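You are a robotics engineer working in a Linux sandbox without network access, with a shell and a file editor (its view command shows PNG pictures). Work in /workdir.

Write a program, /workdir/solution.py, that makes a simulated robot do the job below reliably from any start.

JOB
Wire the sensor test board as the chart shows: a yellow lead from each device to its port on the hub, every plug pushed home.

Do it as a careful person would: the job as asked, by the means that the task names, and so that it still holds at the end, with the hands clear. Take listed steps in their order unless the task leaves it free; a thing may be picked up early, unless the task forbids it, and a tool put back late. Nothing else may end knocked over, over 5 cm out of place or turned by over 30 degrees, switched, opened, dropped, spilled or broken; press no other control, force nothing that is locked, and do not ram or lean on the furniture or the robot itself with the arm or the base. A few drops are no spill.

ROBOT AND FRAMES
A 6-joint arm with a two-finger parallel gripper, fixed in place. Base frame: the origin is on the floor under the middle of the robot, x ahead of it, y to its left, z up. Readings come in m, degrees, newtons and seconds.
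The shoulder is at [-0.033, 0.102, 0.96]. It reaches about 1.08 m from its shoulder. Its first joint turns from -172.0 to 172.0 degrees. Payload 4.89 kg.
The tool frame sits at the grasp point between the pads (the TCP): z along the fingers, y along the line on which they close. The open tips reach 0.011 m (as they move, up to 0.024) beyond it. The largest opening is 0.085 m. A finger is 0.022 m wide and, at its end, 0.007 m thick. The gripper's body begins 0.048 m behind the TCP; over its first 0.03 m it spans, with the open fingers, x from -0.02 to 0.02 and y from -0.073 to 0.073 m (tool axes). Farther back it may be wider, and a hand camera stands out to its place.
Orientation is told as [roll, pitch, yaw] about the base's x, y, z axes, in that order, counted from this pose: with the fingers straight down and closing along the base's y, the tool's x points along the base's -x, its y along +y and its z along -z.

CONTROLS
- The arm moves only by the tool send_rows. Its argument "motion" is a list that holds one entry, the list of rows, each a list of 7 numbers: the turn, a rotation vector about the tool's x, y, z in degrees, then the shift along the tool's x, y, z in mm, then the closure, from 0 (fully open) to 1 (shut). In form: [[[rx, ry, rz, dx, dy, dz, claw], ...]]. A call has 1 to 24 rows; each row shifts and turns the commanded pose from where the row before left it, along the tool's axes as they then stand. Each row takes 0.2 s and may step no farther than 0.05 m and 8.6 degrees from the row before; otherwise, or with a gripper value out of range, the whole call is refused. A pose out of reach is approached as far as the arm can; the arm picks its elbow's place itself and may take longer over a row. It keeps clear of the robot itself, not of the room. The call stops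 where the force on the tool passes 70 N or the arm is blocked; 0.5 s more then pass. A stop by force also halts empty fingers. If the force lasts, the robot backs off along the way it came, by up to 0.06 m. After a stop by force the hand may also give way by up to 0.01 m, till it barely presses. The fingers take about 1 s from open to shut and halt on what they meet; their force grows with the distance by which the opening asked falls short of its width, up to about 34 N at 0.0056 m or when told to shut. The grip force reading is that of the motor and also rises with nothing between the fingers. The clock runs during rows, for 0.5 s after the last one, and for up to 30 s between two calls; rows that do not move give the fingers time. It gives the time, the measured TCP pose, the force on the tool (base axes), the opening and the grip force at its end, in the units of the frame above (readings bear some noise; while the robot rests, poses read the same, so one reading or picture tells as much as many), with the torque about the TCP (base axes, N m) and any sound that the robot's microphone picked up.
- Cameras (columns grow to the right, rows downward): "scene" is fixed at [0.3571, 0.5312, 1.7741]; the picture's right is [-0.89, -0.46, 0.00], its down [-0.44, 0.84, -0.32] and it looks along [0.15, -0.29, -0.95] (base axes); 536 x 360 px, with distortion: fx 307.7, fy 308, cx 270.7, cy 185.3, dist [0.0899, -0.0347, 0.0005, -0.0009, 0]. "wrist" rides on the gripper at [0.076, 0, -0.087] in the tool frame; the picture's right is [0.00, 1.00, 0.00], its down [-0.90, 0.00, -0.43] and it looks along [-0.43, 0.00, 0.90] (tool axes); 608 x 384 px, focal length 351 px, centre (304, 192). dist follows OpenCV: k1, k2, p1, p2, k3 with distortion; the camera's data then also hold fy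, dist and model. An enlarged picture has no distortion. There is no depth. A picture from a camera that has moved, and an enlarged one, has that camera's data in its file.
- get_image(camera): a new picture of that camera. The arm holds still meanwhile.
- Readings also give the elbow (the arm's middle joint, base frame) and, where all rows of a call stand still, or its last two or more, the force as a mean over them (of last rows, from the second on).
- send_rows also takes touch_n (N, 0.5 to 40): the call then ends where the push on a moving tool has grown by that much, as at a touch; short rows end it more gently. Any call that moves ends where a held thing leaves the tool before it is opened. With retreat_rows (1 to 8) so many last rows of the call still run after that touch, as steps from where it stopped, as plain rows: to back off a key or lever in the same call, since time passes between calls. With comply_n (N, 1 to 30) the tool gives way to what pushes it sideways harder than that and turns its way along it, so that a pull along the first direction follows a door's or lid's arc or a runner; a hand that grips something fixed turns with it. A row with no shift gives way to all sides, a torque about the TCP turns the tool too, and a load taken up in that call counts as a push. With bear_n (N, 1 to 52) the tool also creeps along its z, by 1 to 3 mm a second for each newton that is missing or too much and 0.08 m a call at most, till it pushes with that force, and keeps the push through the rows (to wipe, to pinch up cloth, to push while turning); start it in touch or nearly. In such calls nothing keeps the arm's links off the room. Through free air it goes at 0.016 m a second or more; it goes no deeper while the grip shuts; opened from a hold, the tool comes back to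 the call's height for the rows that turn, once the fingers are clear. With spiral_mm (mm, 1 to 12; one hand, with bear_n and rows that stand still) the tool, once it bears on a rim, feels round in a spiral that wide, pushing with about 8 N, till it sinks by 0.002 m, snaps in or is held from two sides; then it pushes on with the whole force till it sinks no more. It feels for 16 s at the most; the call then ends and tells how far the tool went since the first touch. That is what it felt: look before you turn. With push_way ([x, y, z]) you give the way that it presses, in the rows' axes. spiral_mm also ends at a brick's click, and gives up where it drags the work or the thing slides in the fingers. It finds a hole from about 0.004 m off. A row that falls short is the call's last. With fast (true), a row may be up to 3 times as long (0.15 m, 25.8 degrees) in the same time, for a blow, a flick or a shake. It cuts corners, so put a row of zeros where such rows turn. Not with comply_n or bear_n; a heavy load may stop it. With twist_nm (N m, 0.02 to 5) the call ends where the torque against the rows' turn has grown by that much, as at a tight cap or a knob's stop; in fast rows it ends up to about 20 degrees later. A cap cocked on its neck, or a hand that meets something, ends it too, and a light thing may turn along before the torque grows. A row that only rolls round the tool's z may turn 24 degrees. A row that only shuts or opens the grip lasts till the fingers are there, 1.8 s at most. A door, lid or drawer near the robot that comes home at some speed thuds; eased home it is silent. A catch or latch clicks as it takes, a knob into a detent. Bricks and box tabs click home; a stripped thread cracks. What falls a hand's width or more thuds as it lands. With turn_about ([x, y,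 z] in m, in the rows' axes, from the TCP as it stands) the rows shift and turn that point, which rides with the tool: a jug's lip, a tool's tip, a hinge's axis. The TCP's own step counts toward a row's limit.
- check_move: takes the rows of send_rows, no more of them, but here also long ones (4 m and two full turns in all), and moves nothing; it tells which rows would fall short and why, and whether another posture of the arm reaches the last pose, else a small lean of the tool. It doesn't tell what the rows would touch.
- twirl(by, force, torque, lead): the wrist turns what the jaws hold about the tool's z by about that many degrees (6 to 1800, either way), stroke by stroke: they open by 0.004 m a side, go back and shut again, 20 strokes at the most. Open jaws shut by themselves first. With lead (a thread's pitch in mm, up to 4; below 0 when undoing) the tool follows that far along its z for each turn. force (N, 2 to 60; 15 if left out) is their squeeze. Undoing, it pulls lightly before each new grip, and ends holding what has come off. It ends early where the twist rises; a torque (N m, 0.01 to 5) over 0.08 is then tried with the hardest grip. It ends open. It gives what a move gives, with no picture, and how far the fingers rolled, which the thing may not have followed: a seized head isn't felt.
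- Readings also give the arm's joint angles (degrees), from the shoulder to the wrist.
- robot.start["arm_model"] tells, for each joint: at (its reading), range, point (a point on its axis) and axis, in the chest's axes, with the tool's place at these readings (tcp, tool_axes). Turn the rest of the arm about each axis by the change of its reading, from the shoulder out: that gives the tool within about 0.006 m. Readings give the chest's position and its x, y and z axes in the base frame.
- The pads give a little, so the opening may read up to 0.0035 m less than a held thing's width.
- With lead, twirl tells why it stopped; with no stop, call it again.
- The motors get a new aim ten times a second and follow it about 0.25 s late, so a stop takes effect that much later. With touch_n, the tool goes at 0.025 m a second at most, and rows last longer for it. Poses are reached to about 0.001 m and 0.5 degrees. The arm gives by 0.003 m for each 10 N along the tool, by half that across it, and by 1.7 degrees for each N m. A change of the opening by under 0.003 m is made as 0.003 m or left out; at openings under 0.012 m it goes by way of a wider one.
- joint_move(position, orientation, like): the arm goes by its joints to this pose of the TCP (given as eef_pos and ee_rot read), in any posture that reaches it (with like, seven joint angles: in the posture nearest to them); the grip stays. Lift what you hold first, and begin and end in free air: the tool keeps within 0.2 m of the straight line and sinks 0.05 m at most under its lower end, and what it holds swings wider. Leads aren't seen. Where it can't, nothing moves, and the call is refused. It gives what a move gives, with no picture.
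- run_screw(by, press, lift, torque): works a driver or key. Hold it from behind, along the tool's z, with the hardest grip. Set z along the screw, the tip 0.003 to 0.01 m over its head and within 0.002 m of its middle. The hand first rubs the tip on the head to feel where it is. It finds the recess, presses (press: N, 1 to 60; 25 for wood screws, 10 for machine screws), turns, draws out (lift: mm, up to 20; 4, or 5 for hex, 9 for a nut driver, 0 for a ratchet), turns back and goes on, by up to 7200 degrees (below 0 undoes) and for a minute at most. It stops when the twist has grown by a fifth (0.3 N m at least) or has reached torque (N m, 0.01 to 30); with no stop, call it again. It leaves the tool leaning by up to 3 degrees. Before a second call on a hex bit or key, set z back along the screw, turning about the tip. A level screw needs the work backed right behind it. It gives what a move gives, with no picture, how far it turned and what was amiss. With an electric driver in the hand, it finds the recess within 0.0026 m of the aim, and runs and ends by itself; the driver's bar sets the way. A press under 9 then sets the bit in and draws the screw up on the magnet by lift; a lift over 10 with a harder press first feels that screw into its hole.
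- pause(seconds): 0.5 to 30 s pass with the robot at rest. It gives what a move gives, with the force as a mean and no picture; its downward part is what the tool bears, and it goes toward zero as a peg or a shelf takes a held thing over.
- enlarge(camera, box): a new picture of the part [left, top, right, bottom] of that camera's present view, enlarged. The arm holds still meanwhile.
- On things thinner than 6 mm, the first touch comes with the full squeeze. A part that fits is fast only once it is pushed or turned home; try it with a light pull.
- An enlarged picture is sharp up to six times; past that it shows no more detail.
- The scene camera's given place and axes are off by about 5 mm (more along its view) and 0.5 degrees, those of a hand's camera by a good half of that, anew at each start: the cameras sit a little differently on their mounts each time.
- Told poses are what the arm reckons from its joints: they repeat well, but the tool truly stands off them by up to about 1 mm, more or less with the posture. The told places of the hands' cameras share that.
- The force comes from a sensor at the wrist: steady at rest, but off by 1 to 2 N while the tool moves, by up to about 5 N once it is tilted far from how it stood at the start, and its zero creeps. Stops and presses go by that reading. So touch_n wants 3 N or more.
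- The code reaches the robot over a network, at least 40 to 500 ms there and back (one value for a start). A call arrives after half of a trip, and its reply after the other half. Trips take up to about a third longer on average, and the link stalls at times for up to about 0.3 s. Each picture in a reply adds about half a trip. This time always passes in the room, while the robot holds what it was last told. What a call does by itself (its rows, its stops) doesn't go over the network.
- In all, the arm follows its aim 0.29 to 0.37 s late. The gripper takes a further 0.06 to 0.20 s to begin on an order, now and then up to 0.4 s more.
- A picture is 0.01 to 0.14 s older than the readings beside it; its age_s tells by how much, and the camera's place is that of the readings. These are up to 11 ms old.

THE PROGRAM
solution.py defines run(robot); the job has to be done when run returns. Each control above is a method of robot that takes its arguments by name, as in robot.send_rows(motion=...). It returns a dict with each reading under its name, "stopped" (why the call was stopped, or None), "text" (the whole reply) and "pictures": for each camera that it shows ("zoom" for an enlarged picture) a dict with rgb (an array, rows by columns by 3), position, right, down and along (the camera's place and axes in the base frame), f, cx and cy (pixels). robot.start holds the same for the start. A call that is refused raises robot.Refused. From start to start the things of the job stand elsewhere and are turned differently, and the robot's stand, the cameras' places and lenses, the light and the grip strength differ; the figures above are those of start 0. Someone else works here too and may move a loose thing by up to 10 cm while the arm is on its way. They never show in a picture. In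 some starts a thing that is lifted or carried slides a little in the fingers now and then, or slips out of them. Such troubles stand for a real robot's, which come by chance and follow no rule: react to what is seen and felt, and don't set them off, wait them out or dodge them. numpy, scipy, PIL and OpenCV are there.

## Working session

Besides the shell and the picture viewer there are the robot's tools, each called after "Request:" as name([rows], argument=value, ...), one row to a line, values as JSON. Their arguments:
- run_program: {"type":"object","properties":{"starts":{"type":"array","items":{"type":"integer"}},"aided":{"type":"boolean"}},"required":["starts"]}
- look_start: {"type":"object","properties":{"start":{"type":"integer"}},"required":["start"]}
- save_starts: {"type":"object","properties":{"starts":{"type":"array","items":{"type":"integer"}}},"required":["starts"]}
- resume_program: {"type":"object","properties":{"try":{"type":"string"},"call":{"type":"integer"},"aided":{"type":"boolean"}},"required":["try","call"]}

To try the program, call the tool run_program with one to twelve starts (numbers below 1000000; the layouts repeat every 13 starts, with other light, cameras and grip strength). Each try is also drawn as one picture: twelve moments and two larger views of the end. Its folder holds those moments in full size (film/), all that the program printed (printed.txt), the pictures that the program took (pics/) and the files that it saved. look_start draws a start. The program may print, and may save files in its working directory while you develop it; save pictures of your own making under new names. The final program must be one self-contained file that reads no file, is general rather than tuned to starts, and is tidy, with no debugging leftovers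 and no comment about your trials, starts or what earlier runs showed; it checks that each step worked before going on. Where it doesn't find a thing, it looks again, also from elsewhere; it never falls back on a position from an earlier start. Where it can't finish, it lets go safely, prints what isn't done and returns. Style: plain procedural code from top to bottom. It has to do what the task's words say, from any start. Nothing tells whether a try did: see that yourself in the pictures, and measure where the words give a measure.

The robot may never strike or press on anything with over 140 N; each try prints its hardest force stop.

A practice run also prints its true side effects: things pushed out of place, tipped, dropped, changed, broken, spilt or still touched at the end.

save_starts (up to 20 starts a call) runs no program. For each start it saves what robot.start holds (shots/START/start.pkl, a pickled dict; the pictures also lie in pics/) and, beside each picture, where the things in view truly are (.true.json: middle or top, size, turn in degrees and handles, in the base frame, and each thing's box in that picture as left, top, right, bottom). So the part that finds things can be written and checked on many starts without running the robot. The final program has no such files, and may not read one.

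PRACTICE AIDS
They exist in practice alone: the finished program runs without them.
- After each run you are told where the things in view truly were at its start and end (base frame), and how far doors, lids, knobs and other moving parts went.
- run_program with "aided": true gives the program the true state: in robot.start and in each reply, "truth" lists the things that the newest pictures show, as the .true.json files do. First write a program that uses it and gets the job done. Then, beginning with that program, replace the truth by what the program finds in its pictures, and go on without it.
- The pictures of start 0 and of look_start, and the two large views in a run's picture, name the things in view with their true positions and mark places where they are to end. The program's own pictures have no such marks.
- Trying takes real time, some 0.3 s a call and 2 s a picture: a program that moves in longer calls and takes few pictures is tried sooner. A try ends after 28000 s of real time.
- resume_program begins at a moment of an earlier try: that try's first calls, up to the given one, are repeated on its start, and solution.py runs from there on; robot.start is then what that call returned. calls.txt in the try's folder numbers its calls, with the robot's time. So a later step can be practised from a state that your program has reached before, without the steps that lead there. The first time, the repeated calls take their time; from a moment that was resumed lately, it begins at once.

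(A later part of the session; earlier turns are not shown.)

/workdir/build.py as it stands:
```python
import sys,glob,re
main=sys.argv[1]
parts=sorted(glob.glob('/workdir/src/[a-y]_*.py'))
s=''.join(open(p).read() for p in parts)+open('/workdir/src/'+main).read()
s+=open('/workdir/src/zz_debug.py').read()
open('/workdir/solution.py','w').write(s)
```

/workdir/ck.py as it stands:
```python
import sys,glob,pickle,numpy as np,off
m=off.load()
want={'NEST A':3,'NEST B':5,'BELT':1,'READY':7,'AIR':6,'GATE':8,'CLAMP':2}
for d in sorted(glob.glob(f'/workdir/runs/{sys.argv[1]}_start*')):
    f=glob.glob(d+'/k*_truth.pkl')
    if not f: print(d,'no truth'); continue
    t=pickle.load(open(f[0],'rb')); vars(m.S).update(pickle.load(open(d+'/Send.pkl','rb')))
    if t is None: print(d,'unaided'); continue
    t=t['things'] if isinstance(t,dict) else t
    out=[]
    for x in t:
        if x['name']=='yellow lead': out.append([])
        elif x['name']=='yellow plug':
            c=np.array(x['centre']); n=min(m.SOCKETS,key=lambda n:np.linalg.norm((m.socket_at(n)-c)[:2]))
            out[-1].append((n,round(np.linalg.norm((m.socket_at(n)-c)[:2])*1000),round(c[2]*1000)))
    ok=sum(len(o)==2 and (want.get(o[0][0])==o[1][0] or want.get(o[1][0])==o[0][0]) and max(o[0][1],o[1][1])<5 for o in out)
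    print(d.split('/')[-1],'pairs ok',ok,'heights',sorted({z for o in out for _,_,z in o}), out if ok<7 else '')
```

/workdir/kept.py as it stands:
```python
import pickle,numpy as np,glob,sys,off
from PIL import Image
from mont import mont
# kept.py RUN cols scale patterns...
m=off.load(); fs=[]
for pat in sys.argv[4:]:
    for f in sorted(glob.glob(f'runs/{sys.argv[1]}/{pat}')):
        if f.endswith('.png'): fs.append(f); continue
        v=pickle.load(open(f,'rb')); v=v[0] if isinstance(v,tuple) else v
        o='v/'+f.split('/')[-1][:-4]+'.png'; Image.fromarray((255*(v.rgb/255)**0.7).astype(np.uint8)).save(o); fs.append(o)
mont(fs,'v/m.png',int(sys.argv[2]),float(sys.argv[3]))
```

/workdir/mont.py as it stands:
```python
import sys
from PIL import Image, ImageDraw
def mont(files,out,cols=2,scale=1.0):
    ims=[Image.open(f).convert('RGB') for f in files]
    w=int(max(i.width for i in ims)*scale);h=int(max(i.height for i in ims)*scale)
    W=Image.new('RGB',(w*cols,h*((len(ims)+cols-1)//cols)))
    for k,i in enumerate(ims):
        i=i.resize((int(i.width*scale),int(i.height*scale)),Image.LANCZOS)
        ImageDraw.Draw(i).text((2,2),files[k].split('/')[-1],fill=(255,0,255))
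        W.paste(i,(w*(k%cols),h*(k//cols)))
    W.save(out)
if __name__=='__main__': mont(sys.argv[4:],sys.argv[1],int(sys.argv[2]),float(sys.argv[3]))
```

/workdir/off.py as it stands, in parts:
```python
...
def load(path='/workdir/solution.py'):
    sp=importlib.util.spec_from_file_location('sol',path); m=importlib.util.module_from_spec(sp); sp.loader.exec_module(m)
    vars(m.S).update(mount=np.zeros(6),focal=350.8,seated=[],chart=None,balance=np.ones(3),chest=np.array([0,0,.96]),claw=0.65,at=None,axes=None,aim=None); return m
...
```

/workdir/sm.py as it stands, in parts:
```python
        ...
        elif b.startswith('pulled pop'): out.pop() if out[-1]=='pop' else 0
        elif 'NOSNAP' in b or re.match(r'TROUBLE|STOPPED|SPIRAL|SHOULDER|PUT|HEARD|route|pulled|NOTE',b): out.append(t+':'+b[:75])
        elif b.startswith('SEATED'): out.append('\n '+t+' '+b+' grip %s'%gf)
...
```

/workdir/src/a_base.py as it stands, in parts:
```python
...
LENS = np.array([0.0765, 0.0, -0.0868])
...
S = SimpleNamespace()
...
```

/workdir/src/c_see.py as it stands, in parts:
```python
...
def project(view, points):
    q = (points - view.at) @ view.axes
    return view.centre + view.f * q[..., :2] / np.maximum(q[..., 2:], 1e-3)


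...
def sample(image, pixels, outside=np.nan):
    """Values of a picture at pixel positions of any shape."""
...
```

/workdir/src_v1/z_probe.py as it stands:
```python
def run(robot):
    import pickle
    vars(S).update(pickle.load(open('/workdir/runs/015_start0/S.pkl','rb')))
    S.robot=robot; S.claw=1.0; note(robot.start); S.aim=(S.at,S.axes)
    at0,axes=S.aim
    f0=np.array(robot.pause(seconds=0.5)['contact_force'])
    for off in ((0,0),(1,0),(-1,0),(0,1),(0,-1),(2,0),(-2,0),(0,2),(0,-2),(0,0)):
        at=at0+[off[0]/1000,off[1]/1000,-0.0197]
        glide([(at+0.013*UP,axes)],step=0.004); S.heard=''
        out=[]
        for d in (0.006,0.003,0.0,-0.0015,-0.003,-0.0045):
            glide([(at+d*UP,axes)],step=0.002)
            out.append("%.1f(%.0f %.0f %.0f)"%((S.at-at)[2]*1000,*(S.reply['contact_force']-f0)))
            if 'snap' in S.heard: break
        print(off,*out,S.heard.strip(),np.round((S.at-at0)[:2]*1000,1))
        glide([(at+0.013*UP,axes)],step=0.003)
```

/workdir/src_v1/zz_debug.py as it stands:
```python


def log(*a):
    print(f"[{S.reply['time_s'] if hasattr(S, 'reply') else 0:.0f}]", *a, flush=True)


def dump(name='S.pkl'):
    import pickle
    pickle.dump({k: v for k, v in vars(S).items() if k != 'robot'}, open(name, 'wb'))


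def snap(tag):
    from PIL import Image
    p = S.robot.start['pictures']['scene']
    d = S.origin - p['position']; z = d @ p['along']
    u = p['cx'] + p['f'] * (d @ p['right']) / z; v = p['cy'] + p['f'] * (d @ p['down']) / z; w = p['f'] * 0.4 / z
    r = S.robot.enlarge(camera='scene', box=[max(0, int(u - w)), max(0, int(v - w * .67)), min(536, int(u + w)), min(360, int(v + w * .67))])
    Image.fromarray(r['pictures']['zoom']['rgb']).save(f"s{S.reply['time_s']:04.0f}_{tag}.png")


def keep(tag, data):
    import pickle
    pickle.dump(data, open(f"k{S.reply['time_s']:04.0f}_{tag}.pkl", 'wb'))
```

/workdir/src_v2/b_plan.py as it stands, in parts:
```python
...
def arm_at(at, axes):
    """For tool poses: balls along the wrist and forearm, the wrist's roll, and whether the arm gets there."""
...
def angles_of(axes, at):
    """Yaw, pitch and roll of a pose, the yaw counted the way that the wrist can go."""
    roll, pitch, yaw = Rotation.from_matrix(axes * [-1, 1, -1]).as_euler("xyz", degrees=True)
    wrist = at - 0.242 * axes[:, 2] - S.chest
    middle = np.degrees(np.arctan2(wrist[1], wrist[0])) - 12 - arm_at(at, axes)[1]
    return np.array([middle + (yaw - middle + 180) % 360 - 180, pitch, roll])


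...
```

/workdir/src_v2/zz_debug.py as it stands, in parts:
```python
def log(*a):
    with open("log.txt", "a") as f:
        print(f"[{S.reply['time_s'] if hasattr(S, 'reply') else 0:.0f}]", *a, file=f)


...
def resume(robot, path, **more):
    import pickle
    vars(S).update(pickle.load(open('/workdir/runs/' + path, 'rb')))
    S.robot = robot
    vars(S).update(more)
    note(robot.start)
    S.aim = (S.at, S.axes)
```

```bash
cd /workdir; python3 ck.py 024; sed -i "s/out.append(t+':'+b\[:75\])/out.append(t+':'+re.sub('stopped in row \\\\d+: (it sank.*|the force on the tool changed by as much as was ask)?','',b)[:60])/" sm.py; python3 sm.py 024 | cut -c1-480
```

```text
024_start10 pairs ok 5 heights [792, 793, 794] [[('BELT', 1, 792), (1, 1, 792)], [(6, 2, 792), ('AIR', 2, 793)], [('NEST A', 2, 792), (3, 1, 792)], [(5, 2, 794), ('NEST B', 1, 792)], [('GATE', 2, 793), (8, 1, 792)], []]
024_start11 pairs ok 5 heights [792] [[('BELT', 1, 792), (1, 1, 792)], [(5, 2, 792), ('NEST B', 1, 792)], [(3, 1, 792), ('NEST A', 1, 792)], [(6, 1, 792), ('AIR', 1, 792)], [('READY', 1, 792), (7, 2, 792)], []]
024_start6 pairs ok 4 heights [754, 768, 792, 793] [[('NEST B', 1, 792), (5, 1, 792)], [('BELT', 1, 792), (1, 1, 792)], [(1, 41, 768), ('NEST B', 37, 754)], [(3, 1, 793), ('NEST A', 1, 792)], [(8, 1, 792), ('GATE', 1, 792)], []]
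024_start7 pairs ok 4 heights [792, 793] [[(1, 2, 792), ('BELT', 1, 793)], [('NEST A', 1, 792), (3, 1, 792)], [(5, 1, 792), ('NEST B', 1, 792)], [('AIR', 1, 792), (6, 1, 792)], [(7, 1, 792)], [(8, 1, 792)]]
024_start10 board [0.605 0.259 0.778] 0 {'BE 
 37 BELT: g35(-10,27 h-70 d0) >1 g35(-11,28 h142 d0) >BELT 
 142 GATE: g35(-3,-28 h90 d0) >8 g35(-4,-32 h-111 d0) >GATE 
 250 NEST B: g35(18,26 h-64 d12) >5 320:SPIRAL [-1.8 -3.   3.6] g45(-4,34 h87 d0) >NEST B 
 372 READY: g30(4,-22 h85 d0) >READY >7 g35(9,-24 h-40 d0) >READY 
 492 CLAMP: g35(12,-25 h94 d0) >CLAMP >2 g35(0,-26 h-83 d7) >CLAMP 
 618 NEST A: g35(25,15 h-59 d0) >NEST A >3 g35(-9,21 h140 d0) >NEST A 
 746 AIR: g90(-2,29 h-105 d0) 771:PUT DOWN 2.17 [-0.07   0.22  -0.031] [-0. -1.  0.] g35(-7,22 h-88 d0) >AIR >6 g45(1,25 h73 d0) >AIR 894:SPIRAL [-1.1  2.3 -0.7]  
 915 SEATED 14 grip 39.9
024_start11 board [0.554 0.21  0.778] 0 {'BE 
 38 BELT: g35(-5,25 h-76 d0) >1 g35(-9,29 h136 d0) >BELT 
 155 GATE: g35(4,-25 h109 d0) >8 g45(10,-29 h-45 d0) >GATE 
 268 NEST B: g35(-1,24 h-84 d0) >5 g35(-7,33 h125 d0) >NEST B 
 382 READY: g30(-3,-24 h117 d0) >READY >7 g35(3,-27 h-88 d0) >READY 
 515 CLAMP: g30(22,-18 h56 d0) >CLAMP >2 g40(1,-23 h-69 d9) >CLAMP 
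 648 NEST A: g90(7,27 h-114 d0) 671:PUT DOWN 2.14 [-0.07   0.26  -0.031] [-0. -1.  0.] g35(-8,26 h-114 d0) >NEST A >3 g40(2,20 h62 d6) >NEST A 
 805 AIR: g90(16,27 h-108 d0) 833:PUT DOWN 2.15 [ 0.03   0.22  -0.031] [-0. -1.  0.] g35(3,22 h-103 d0) >AIR >6 g45(3,24 h69 d2) >AIR 
 980 SEATED 14 grip 25.7
024_start6 board [0.556 0.209 0.779] 0 {'BE 
 35 BELT: g35(9,29 h-78 d0) >1 g25(5,32 h74 d29) >BELT 137:hold [-0.7  0.  14. ] [-0.85  0.67  0.35] 155:SPIRAL [-2.9  5.1  6.5]  156:pushed [-3.3  5.3  6.5] NOSNAP 160:NOTE caught [-6.3  8.8] 170:SHOULDER  0.0373 175:TROUBLE the plug fell out of its socket 
 180 BELT: g40(-2,31 h175 d0) >BELT 
 237 GATE: g35(-4,-26 h84 d0) >8 g35(0,-33 h-79 d0) >GATE 
 360 NEST B: g35(-6,24 h-106 d0) 396:STOPPED out of reach [-1.4, 1.6, 0.3] 397:STOPPED out of reach [-1.1, 1.5, 0.3] 398:STOPPED out of reach [-1.3, 1.6, 0.6] 399:STOPPED out of reach [-1.4, 1.4, 0.5] 399:TROUBLE the arm was stopped on its way 406:STOPPED e [2.7, 0.0, 0.5] 
 411 NEST B: g30(0,20 h-130 d5) 454:STOPPED out of reach [-0.8, 1.5, -0.7] 455:STOPPED out of reach [-0.9, 1.2, -0.9] 456:STOPPED out of reach [-0.7, 1.7, -0.9] 457:STOPPED out of reach [-0.9, 1.3, -0.4] 457:TROUBLE the arm was stopped on its way 464:STOPPED e [2.7, -0.2, 1.2] 
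 469 NEST B: g25(0,20 h-158 d9) 513:STOPPED out of reach [0.1, 1.5, -2.0] 514:STOPPED out of reach [0.5, 1.3, -1.8] 515:STOPPED out of reach [-0.1, 1.1, -1.7] 516:STOPPED out of reach [0.0, 1.5, -1.6] 516:TROUBLE the arm was stopped on its way 523:STOPPED e [1.3, -0.2, 2.2] 
 528 NEST B: g40(0,20 h178 d10) 581:STOPPED out of reach [1.2, 0.8, -2.1] >5 g35(-3,31 h112 d0) >NEST B 
 660 READY: g30(5,-23 h98 d0) >READY >7 g40(3,-25 h-53 d0) >READY 
 804 CLAMP: g40(15,-23 h105 d0) >CLAMP >2 g25(-9,-20 h-146 d24) 922:TROUBLE the plug is no longer where it was seen 
 926 CLAMP: g25(-10,-20 h-148 d18) >CLAMP 963:pushed [-0.2 -0.6  5.8] NOSNAP 966:NOTE caught [-9.3  4.8] 975:SHOULDER  0.0573 >CLAMP 
 1003 NEST A: g90(17,26 h-104 d0) 1026:PUT DOWN 2.15 [ 0.08   0.26  -0.031] [ 0.42 -0.91  0.  ] g45(7,25 h-96 d0) 1059:STOPPED out of reach [-1.4, 0.5, 1.5] 1060:STOPPED out of reach [-1.5, 0.3, 1.2] 1061:STOPPED out of reach [-1.7, 0.3, 1.5] 1062:STOPPED out of reach [-1.4, 0.6, 1.3] 1062:TROUBLE the arm was stopped on its way 1069:STOPPED e [3.1, -1.2, 0.9] 
 1074 NEST A: g25(0,20 h-79 d5) 1132:STOPPED out of reach [-2.0, 0.6, 2.1] >NEST A >3 g40(-2,21 h78 d7) >NEST A 
 1228 AIR: g35(8,18 h80 d34) 1273:STOPPED  [1.1, -5.2, -5.3] 1278:STOPPED  [1.5, -3.2, -2.7] 1283:STOPPED e [1.8, -4.1, -2.0] 1291:STOPPED e [1.8, -4.6, -5.2] 1295:STOPPED e [1.0, -6.1, -4.3] pop >AIR 1319:hold [-4.7 -1.   0. ] [-0.62  0.67 -0.1 ] 1339:SPIRAL [ -0.4 -15.    0.7]  1341:pushed [ -0.1 -15.6  -0. ] NOSNAP 1344:NOTE caught [-7.4 -3.3] >AIR 1374:SPIRAL [-15.8   4.9   1.6]  1376:pushed [-16.7   5.4   0.8] NOSNAP 1379:NOTE caught [-4.2  0.1] >AIR 1397:pushed [-1.1  1
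 1592 AIR: g90(0,21 h99 d0) 1627:PUT DOWN 3.38 [ 0.08   0.22  -0.031] [ 0.77 -0.64  0.  ] g25(7,22 h-71 d5) 1677:STOPPED out of reach [-1.2, 1.1, 3.6] >AIR >6 g40(-8,22 h161 d0) >AIR 
 1783 BELT: 1805:STOPPED  [1.4, 0.5, 1.0] pop 1809:STOPPED e [-1.6, -0.4, -1.4] 1814:STOPPED  [-0.1, -1.7, -1.9] 1820:STOPPED  [0.6, -0.1, -1.3] 1824:STOPPED e [-2.4, -1.3, -1.2] 1830:STOPPED  [0.7, -0.6, -1.5] 1830:TROUBLE the plug slipped out of the fingers pop 
 1858 BELT: 1949:TROUBLE the plug cannot be gripped where it lies 
 1960 BELT: g30(2,5 h-116 d24) >BELT >1 g45(0,17 h86 d29) >BELT 
 2218 AIR: 2392:TROUBLE no loose lead was found 
 2397 AIR: 2553:TROUBLE no loose lead was found 
 2558 AIR: 2718:TROUBLE no loose lead was found 
 2723 AIR: 2881:TROUBLE no loose lead was found 
 2886 AIR: 3028:TROUBLE no loose lead was found 
 3033 AIR: 3183:TROUBLE no loose lead was found 
 3187 AIR: 3335:TROUBLE no loose lead was found 
 3340 AIR: 3511:TROUBLE no loose lead was found 
 3516 AIR: 3669:TROUBLE no loose lead was found 
 3674 AIR: 3819:TROUBLE no loose lead was found 
 3828 SEATED 12 grip 33.1
024_start7 board [0.504 0.311 0.778] 0 {'BE 
 35 BELT: g45(-9,28 h-97 d0) >1 g40(0,30 h77 d0) >BELT 142:pushed [ 1.5 -1.1 -1.1] NOSNAP 146:NOTE caught [-7.9  5.2] 156:SHOULDER snap 0.054 
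 160 GATE: g35(5,-28 h99 d0) >8 g40(10,-32 h-56 d0) >GATE 
 266 NEST B: g40(10,22 h-83 d0) >5 g45(-10,33 h104 d0) >NEST B 
 368 READY: g30(-4,-24 h84 d0) >READY >7 g40(-14,-21 h-153 d0) closed 0.014 28.0 [0.5, 0.5, 9.2] >READY 
 489 CLAMP: g35(12,-22 h89 d0) >CLAMP >2 551:hold [-3.2 -1.  -2. ] [-0.73  0.95  0.12] 579:SPIRAL [ 1.6  0.2 11.4] 583:NOTE caught [-3.1  2.6] >2 588:hold [ -0.5  -1.  -18. ] [-0.32  0.56  0.33] 616:SPIRAL [ 1.   0.1 10.8] 620:NOTE caught [-4.1  5.2] 629:SHOULDER  0.0376 635:TROUBLE the plug fell out of its socket 
 641 CLAMP: g35(0,-22 h-72 d15) >CLAMP 736:SPIRAL [-2.4  2.9  3.6] >2 750:hold [-4. -1. -2.] [-0.68  0.94  0.07] 790:TROUBLE the lead's free plug was not found 
 796 CLAMP: >2 g45(-8,-18 h-149 d2) >CLAMP 895:hold [4.5 0.  0. ] [-1.03  0.9   0.82] 
 908 NEST A: g-90(4,28 h-124 d0) 936:PUT DOWN 2.23 [-0.07   0.22  -0.031] [-0. -1.  0.] g30(-7,22 h-88 d0) 978:STOPPED out of reach [-1.2, 1.4, -1.7] 979:STOPPED out of reach [-1.7, 2.1, -1.4] 980:STOPPED out of reach [-0.5, 1.5, -1.7] 981:STOPPED out of reach [-1.4, 1.9, -1.6] 981:TROUBLE the arm was stopped on its way 989:STOPPED e [0.5, -1.4, 2.7] 
 993 NEST A: g45(1,23 h47 d0) >NEST A >3 1096:hold [ 3.3  0.  -2. ] [-0.59  0.78 -0.01] g40(9,21 h53 d13) >NEST A 
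 1160 AIR: g90(18,28 h-110 d0) 1188:PUT DOWN 2.39 [-0.02   0.22  -0.031] [-0. -1.  0.] g45(-2,22 h-112 d0) 1222:STOPPED out of reach [-0.5, 1.0, -1.0] 1223:STOPPED out of reach [-0.3, 1.5, -1.3] 1224:STOPPED out of reach [-0.2, 0.8, -1.0] 1225:STOPPED out of reach [-0.8, 0.9, -0.7] 1225:TROUBLE the arm was stopped on its way 1233:STOPPED e [-0.2, 0.3, 1.0] 
 1238 AIR: g45(0,20 h-125 d0) 1281:STOPPED out of reach [0.4, 1.2, -0.2] 1282:STOPPED out of reach [-0.4, 0.7, 0.0] 1283:STOPPED out of reach [-0.1, 0.9, 0.1] 1284:STOPPED out of reach [-0.4, 0.2, -0.9] 1284:TROUBLE the arm was stopped on its way 1292:STOPPED e [-0.1, 0.3, 1.1] 
 1296 AIR: g45(0,20 h-129 d0) 1341:STOPPED out of reach [-0.8, 0.3, -0.7] 1342:STOPPED out of reach [-0.2, 1.0, -0.7] 1343:STOPPED out of reach [-0.3, 1.0, -0.5] 1344:STOPPED out of reach [0.0, 0.8, -0.2] 1344:TROUBLE the arm was stopped on its way 1352:STOPPED e [-0.6, 0.2, 1.2] 
 1356 AIR: g75(1,21 h-129 d0) 1393:PUT DOWN 2.43 [-0.07   0.22  -0.031] [-0. -1.  0.] g25(-8,22 h-111 d17) 1429:STOPPED out of reach [-0.3, 1.5, -0.4] 1430:STOPPED out of reach [-1.0, 0.3, -0.6] 1431:STOPPED out of reach [-0.4, 0.5, -0.6] 1432:STOPPED out of reach [0.1, 1.1, -0.9] 1432:TROUBLE the arm was stopped on its way 1439:STOPPED e [0.1, 0.2, 2.1] 
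 1444 AIR: g25(0,21 h-165 d19) 1492:STOPPED out of reach [-0.1, -0.8, 0.6] 1494:STOPPED out of reach [0.3, -0.9, 1.0] 1494:STOPPED out of reach [-0.1, -0.4, 0.1] 1496:STOPPED out of reach [0.6, -0.5, 0.5] 1496:TROUBLE the arm was stopped on its way 1502:STOPPED e [-0.5, 0.2, 0.7] 
 1507 AIR: g25(0,20 h-168 d28) 1557:STOPPED out of reach [0.6, 0.0, 1.0] 1558:STOPPED out of reach [0.5, -0.9, 1.3] 1559:STOPPED out of reach [0.5, -0.2, 0.9] 1560:STOPPED out of reach [1.1, -1.4, 0.4] 1560:TROUBLE the arm was stopped on its way 1568:STOPPED e [0.5, 0.7, 1.6] 
 1573 AIR: g45(11,20 h79 d30) >AIR >6 1679:pushed [2.1 0.3 4.4] NOSNAP 1683:NOTE caught [-7.4  5.5] 1692:SHOULDER snap 0.0546 g-90(6,24 h52 d0) 1726:PUT DOWN 3.51 [-0.116  0.255 -0.031] [-0.69  0.72  0.  ] g45(-10,25 h99 d0) >AIR 
 1793 SEATED 14 grip 28.0/workdir/sm.py:24: SyntaxWarning: invalid escape sequence '\d'
  elif 'NOSNAP' in b or re.match(r'TROUBLE|STOPPED|SPIRAL|SHOULDER|PUT|HEARD|route|pulled|NOTE',b): out.append(t+':'+re.sub('stopped in row \d+: (it sank.*|the force on the tool changed by as much as was ask)?','',b)[:60])
```

```bash
cd /workdir && sed -i "s/re.sub('stopped in row/re.sub(r'stopped in row/" sm.py; awk -F'[][]' '$2>=366 && $2<=411' runs/024_start6/log.txt | cut -c1-150; awk '$2>=380 && $2<=400' runs/024_start6/calls.txt | cut -c1-200; cat src/z_probe.py; ls runs/024_start6 | grep -v -E '^[ksS][0-9]'
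```

```text
[366] drift [-2.9 -0.6  1.2]
[366] side 1.0 [(-6, 24, 0.87), (-9, 25, 0.86), (17, 26, 0.84), (21, 25, 0.84), (9, 18, 0.62)]
[366] landing [ 0.021  0.312 -0.031]
[373] found [(-6, 24, -3, -107, 0, 0.94), (-10, 25, -3, -107, 0, 0.94)]
[373] grip slant 35 [73. 55.  0.] [-0.057  0.236 -0.031] [-0.29 -0.96 -0.  ]
[377] recheck (0.95, array([0.2, 0.3, 0. ]))
[379] recheck (0.95, array([ 0., -0.,  0.]))
[382] closed 0.014 32.9 [-1.5, 1.4, 1.3]
[396] STOPPED out of reach [-1.4, 1.6, 0.3]
[397] STOPPED out of reach [-1.1, 1.5, 0.3]
[398] STOPPED out of reach [-1.3, 1.6, 0.6]
[399] STOPPED out of reach [-1.4, 1.4, 0.5]
[399] TROUBLE the arm was stopped on its way
[406] STOPPED stopped in row 7: the force on the tool changed by as much as was aske [2.7, 0.0, 0.5]
[411] ===== NEST B
198 380.2 s send_rows
199 381.6 s send_rows
200 382.9 s send_rows
201 387.7 s send_rows
202 392.4 s send_rows
203 396.0 s send_rows
204 396.9 s send_rows
205 397.9 s send_rows
206 398.9 s send_rows
207 399.0 s enlarge
def run(robot):
    resume(robot, '020_start0/S0039.pkl', claw=1.0, seated=[1])
    name = "BELT"
    log(robot.start['grip_force'], robot.start['contact_force'])
    release()
    log(S.reply['contact_force'])
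    keep('a', look(socket_at(name) + 0.015 * UP, 0.08))
    at, axes = pose_over(socket_at(name) + SEAT * UP, upright(), S.axes)
    glide([(at + 0.012 * UP, axes), (at + 0.027 * UP, axes)], step=0.01, turn=5.0)
    keep('b', look(socket_at(name) + 0.015 * UP, 0.08))
    set_grip(0)
    log(S.reply['grip_width'], S.reply['contact_force'])
    keep('c', look(socket_at(name) + 0.015 * UP, 0.08))
    S.heard = ""
    for k in range(8):
        glide([(S.aim[0] - 0.0025 * UP, axes)], step=0.002)
        log(np.round((S.at - at) * 1000, 1), S.reply['grip_width'], S.reply['contact_force'], S.heard)
        if 'snap' in S.heard:
            break
    keep('d', look(socket_at(name) + 0.015 * UP, 0.08))
Send.pkl
calls.txt
film
film.png
log.txt
pics
printed.txt
solution.py
```

```bash
cd /workdir && cat > src/z_probe.py <<'E'
def run(robot):
    resume(robot, '024_start6/S0360.pkl', claw=1.0)
    print(np.round(S.at,3), np.round(angles_of(S.axes,S.at)), robot.start['joint angles'], robot.start['elbow'])
    print(robot.start['text'][:330])
    b, roll, fits = arm_at(S.at, S.axes)
    print(roll, fits, np.round(b[2],3), np.round(b[0],3))
    print([(j['range']) for j in pickle_start()['arm_model']['joints']] if 0 else '')
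E
python3 build.py z_probe.py; python3 -c "
import pickle; d=pickle.load(open('shots/0/start.pkl','rb')); a=d['arm_model']; print(str(a)[:900])"
```

```text
{'at': [42.48, -0.94, 0.0, 102.74, 101.78, 89.97, 42.41], 'range': [[-170.0, 170.0], [-95.0, 112.0], [0.0, 0.0], [2.0, 164.0], [-66.0, 273.0], [-170.0, 170.0], [-175.0, 175.0]], 'point': [[0.06, 0.0, 0.0], [-0.0332, 0.1018, 0.0], [-0.0332, 0.1018, 0.0], [0.0501, 0.0005, 0.4249], [0.3332, 0.2596, 0.3447], [0.2474, 0.3533, 0.3447], [0.3211, 0.4208, 0.2447]], 'axis': [[0.0, 0.0, 1.0], [-0.6753, 0.7376, 0.0], [0.0, 0.0, 0.0], [-0.6753, 0.7376, 0.0], [0.6753, -0.7376, 0.0], [-0.7376, -0.6753, 0.0005], [-0.0006, 0.0, -1.0]], 'slides': [False, False, False, False, False, False, False], 'tcp': [0.321, 0.4208, 0.1027], 'tool_axes': [[-1.0, -0.0011, 0.0006], [-0.0011, 1.0, 0.0], [-0.0006, 0.0, -1.0]]}
```

Request:
resume_program(try="runs/024_start6", call=204, aided=true)

```text
start 6: the program ran to its end; ended at 397 s after 0 calls; force stops 0; side effects: tb lead0 b is still touched; picture: runs/025_start6/film.png
truly, at the start (base frame, m): yellow lead middle [0.512, 0.56, 0.743]; yellow plug middle [0.464, 0.47, 0.747], turned -9.0 degrees; yellow plug middle [0.502, 0.459, 0.747], turned 151.0 degrees; yellow lead middle [0.59, 0.62, 0.744]; yellow plug middle [0.553, 0.517, 0.747], turned 162.0 degrees; yellow plug middle [0.59, 0.527, 0.747], turned -179.0 degrees; yellow lead middle [0.643, 0.613, 0.744]; yellow plug middle [0.646, 0.513, 0.747], turned 14.0 degrees; yellow plug middle [0.683, 0.518, 0.747], turned 15.0 degrees; yellow lead middle [0.773, 0.571, 0.743]; yellow plug middle [0.729, 0.48, 0.747], turned -8.0 degrees; yellow plug middle [0.767, 0.47, 0.747], turned 157.0 degrees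; yellow lead middle [0.527, -0.163, 0.743]; yellow plug middle [0.516, -0.061, 0.747], turned 3.0 degrees; yellow plug middle [0.556, -0.065, 0.747], turned 161.0 degrees; yellow lead middle [0.637, -0.132, 0.743]
truly, at the end (base frame, m): yellow lead middle [0.527, 0.532, 0.925]; yellow plug middle [0.49, 0.531, 0.763], turned 126.0 degrees; yellow plug middle [0.5, 0.454, 1.043], turned 164.0 degrees; yellow lead middle [0.623, 0.259, 0.819]; yellow plug middle [0.645, 0.165, 0.792], turned 101.0 degrees; yellow plug middle [0.642, 0.38, 0.763], turned -26.0 degrees; yellow lead middle [0.642, 0.301, 0.791]; yellow plug middle [0.577, 0.276, 0.792], turned -92.0 degrees; yellow plug middle [0.675, 0.194, 0.754], turned -165.0 degrees; yellow lead middle [0.508, 0.128, 0.85]; yellow plug middle [0.533, 0.143, 0.792], turned -78.0 degrees; yellow plug middle [0.466, 0.21, 0.792], turned -91.0 degrees; yellow lead middle [0.637, -0.132, 0.743]; yellow plug middle [0.606, -0.034, 0.747], turned 23.0 degrees; yellow plug middle [0.642, -0.032, 0.747], turned 175.0 degrees; yellow lead middle [0.724, -0.129, 0.746]
[0.505 0.468 1.061] [74. 55.  0.] [43.4, 66.5, 0.0, 1.2, 16.8, 114.3, -18.7] [0.339, 0.2732, 1.1289]
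time_s: 396.9
eef_pos: [0.5048, 0.4678, 1.061]
ee_rot: [0.3, 54.9, 74.0]
contact_force: [-1.1, 1.5, 0.3]
ft_torque: [-0.12, -0.15, 0.16]
grip_width: 0.014
grip_force: 32.7
joint angles: [43.4, 66.5, 0.0, 1.2, 16.8, 114.3, -18.7]
elbow: [0.339, 0.2732, 1.1289]
out of reach, approached as far as the arm can: row 1 (row 1: joint 3 
-18.738555099114553 False [0.508 0.608 1.289] [0.564 0.67  1.209]
```

```bash
cd /workdir && python3 build.py z_main.py; awk -F'[][]' '$2>=545 && $2<=636' runs/024_start7/log.txt | cut -c1-100; awk -F'[][]' '$2>=112 && $2<=160' runs/024_start6/log.txt | cut -c1-120; python3 kept.py 024_start7 4 0.62 'k055*' 'k056*' 'k058*' 'k059*' '../024_start6/k013*' '../024_start6/k014*'
```

```text
[545] regrip 0.014 [-0.4, 0.1, 0.3]
[548] HEARD pop
[548] pulled pop 
[548] insert 2 0.36 [-100.    0.    0.]
[551] hold [-3.2 -1.  -2. ] [-0.73  0.95  0.12]
[553] hole 0.97 [ 0.4 -0.6  0. ]
[559] swept 0.012 [-0.6  0.1  0.9]
[562] touch [ 1.6  0.  12.4] 
[579] SPIRAL [ 1.6  0.2 11.4]  
[583] NOTE caught [-3.1  2.6]
[585] insert 2 0.88 [-50.   2.   0.]
[588] drift [ 2.  -0.5  3. ]
[588] hold [ -0.5  -1.  -18. ] [-0.32  0.56  0.33]
[590] hole 0.96 [ 0.6 -0.4  0. ]
[596] swept 0.012 [-0.3 -0.1  0.1]
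[598] touch [ 1.2  0.3 11.6] 
[616] SPIRAL [ 1.   0.1 10.8]  
[620] NOTE caught [-4.1  5.2]
[626] regrip 0.0 [0.3, 0.0, 0.4]
[629] SHOULDER  0.0376
[635] regrip 0.0 [-0.5, 0.8, 8.6]
[635] TROUBLE the plug fell out of its socket
[116] found [(-2, 31, -3, 176, -8, 0.92), (-1, 28, -3, -158, 0, 0.92), (5, 32, -3, 75, 29, 0.86)]
[116] grip slant 25 [-111.   35.   -5.] [ 0.054  0.322 -0.033] [ 0.23  0.84 -0.49]
[122] recheck (0.87, array([-0.1, -0.2,  0.1]))
[123] recheck (0.86, array([-0.1, -0.1,  0. ]))
[126] closed 0.014 33.0 [2.5, -0.2, -0.8]
[128] insert BELT 0.16 [120. -25.   0.]
[137] hold [-0.7  0.  14. ] [-0.85  0.67  0.35]
[139] hole 0.91 [-0.4  0.6  0. ]
[142] touch [-0.4  0.5 10.1] 
[155] SPIRAL [-2.9  5.1  6.5] stopped in row 3: it sank and bears again, or is h 
[156] pushed [-3.3  5.3  6.5] NOSNAP
[160] NOTE caught [-6.3  8.8]
```

View /workdir/v/m.png

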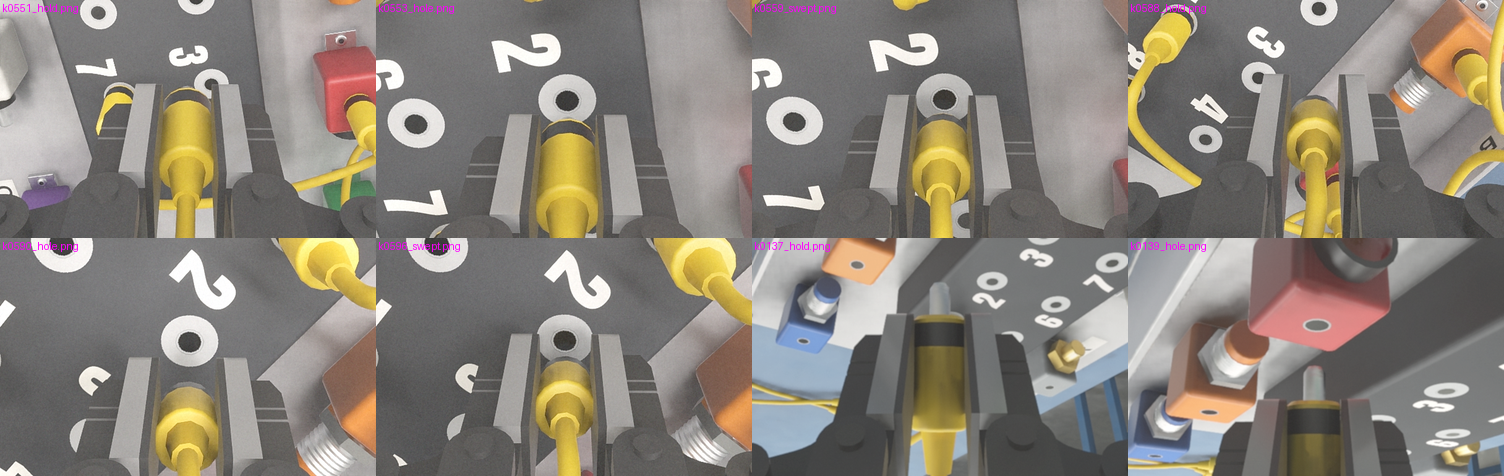

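```bash
cd /workdir && cat > t7.py <<'E'
import off,pickle,glob,numpy as np,cv2,sys
m=off.load(); from types import SimpleNamespace
def meas(view,held,arcdeg,n,wt,ws=0.0012):
    face,way=held; LENS=m.LENS
    slant = np.arctan2(way[0], way[2])
    slide, side, turn = (v.reshape(-1, 1) for v in np.meshgrid(np.arange(-0.01, 0.0101, 0.00025), np.arange(-0.004, 0.0041, 0.001), np.radians(np.arange(-26, 27, 2))))
    ways = np.hstack([np.sin(slant + turn), 0 * turn, np.cos(slant + turn)])
    faces = face + 0.015 * (ways - way) + slide * way + side * np.cross([0, 1, 0], way)
    fronts = np.cross([0, 1, 0], ways) * np.sign(np.cross([0, 1, 0], way) @ (LENS - face))
    arc = np.radians(np.linspace(-arcdeg, arcdeg, n))[:, None]
    rim = 0.007 * (np.cos(arc) * fronts[:, None] + np.sin(arc) * [0, 1, 0])
    ppm = view.f / 130
    red = cv2.GaussianBlur(np.log(view.rgb[..., 0] + 8), (0, 0), 0.35 * ppm)
    rise = np.gradient(red, axis=0) * ppm * (-1 if (way @ m.LENS_AXES)[1] > 0 else 1)
    steps = [m.sample(rise, m.project(view, view.tool_at + ((faces - s * ways)[:, None] + rim) @ view.tool_axes.T), 0).mean(-1) for s in m.EDGES]
    band = np.minimum(-steps[0], 1) + np.minimum(steps[1], 1)
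    score = band + np.minimum(np.abs(steps[2]), 0.5) - (0.03 * ((slide / 0.004) ** 2 + (side / ws) ** 2) + wt*(turn / 0.14) ** 2)[:, 0]
    k = score.argmax()
    return slide[k,0]*1000, side[k,0]*1000, np.degrees(turn[k,0]), -steps[0][k], steps[1][k], steps[2][k]
if __name__=='__main__':
    fs=sorted(glob.glob('runs/02[2-4]_start*/k*hold.pkl')); D=[pickle.load(open(f,'rb')) for f in fs]
    sl=np.array([np.degrees(np.arctan2(d[1][1][0],d[1][1][2])) for d in D]); print(len(D))
    R={}
    for key in ((36,5,0.03),(58,9,0.03),(58,9,0.0)):
        r=R[key]=np.array([meas(d[0],d[1],*key) for d in D])
        for nm,s in (('upright',abs(sl)<12),('slant',sl>=20)):
            print(key,nm,s.sum(),'turn pct',np.percentile(r[s,2],[2,10,25,50,75,90,98]).round(),'side',np.percentile(r[s,1],[10,50,90]).round(),'slide',np.percentile(r[s,0],[10,50,90]).round(1),'edges',np.median(r[s,3:],0).round(2))
    a,b=R[(36,5,0.03)],R[(58,9,0.03)]
    for f,s,x,y in zip(fs,sl,a,b):
        if max(abs(x[2]),abs(y[2]))>7: print(f[5:-9],round(s),x.round(1)[:3],y.round(1))
E
time python3 t7.py
```

```text
260
(36, 5, 0.03) upright 65 turn pct [-12.  -4.  -2.  -2.   0.   1.   4.] side [-1.  0.  0.] slide [-2.9 -1.   2.5] edges [0.7  0.81 0.01]
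(36, 5, 0.03) slant 193 turn pct [-6. -4. -2.  0.  0.  2.  6.] side [-1.  0.  0.] slide [-0.4  0.5  1.3] edges [0.98 0.71 0.56]
(58, 9, 0.03) upright 65 turn pct [-4. -2. -2.  0.  0.  2.  4.] side [-1.  0.  0.] slide [-2.7 -0.7  1.8] edges [0.56 0.58 0.1 ]
(58, 9, 0.03) slant 193 turn pct [-4. -2. -2.  0.  2.  4. 10.] side [-1.  0.  0.] slide [-0.2  0.8  1.3] edges [0.93 0.6  0.6 ]
(58, 9, 0.0) upright 65 turn pct [-11.  -2.  -2.   0.   0.   2.   4.] side [-1.  0.  0.] slide [-2.7 -0.5  2.2] edges [0.55 0.57 0.1 ]
(58, 9, 0.0) slant 193 turn pct [-4. -2. -2.  0.  2.  6. 26.] side [-1.  0.  0.] slide [0.  0.8 1.5] edges [0.93 0.61 0.6 ]
022_start2/k0983 0 [  7.8   0.  -14. ] [-3.7 -1.   0.   0.6  0.6  0.1]
022_start2/k1001 -14 [ -0.7   2.  -26. ] [-5.2 -1.  -8.   0.8 -0.1  0.8]
022_start2/k1025 -14 [-4.  0. 10.] [-1.  -1.  12.   0.3  0.2  0.5]
022_start3/k0481 46 [-2.5 -1.  26. ] [-2.5 -1.  26.   0.9  0.8 -0.1]
022_start3/k0653 0 [ 7.3  1.  26. ] [ 7.3  1.  26.   0.6  0.4 -0.1]
022_start3/k0670 24 [-2.2  0.   0. ] [ 6.   1.  10.   0.1  0.2 -0. ]
022_start5/k0532 52 [ 1.5 -1.  10. ] [ 1.5 -2.  10.   0.9  0.5  0.5]
022_start5/k0808 25 [5. 1. 8.] [ 6.   0.  10.   1.2  1.   0.4]
023_start7/k0090 43 [-6.5 -1.   0. ] [-6.5  1.   8.   0.9  0.6 -0.5]
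024_start6/k0137 25 [-0.7  0.  14. ] [ 0.5 -1.  22.   0.8  0.7  0.3]
024_start6/k1429 29 [-0.7  0.   6. ] [-0.5  0.   8.   0.3  0.4  0.1]
024_start6/k1452 35 [-0.2  0.  -4. ] [-1.   1.   8.   0.5  0.  -0.3]
024_start6/k1546 33 [ 0. -1. -8.] [ -0.2  -1.  -10.    0.3   0.3  -0.2]
024_start7/k0588 -2 [ -0.5  -1.  -18. ] [ -0.5  -1.  -18.    0.2   0.4   0.3]
real	0m47.277s
user	0m31.219s
sys	0m13.269s
```

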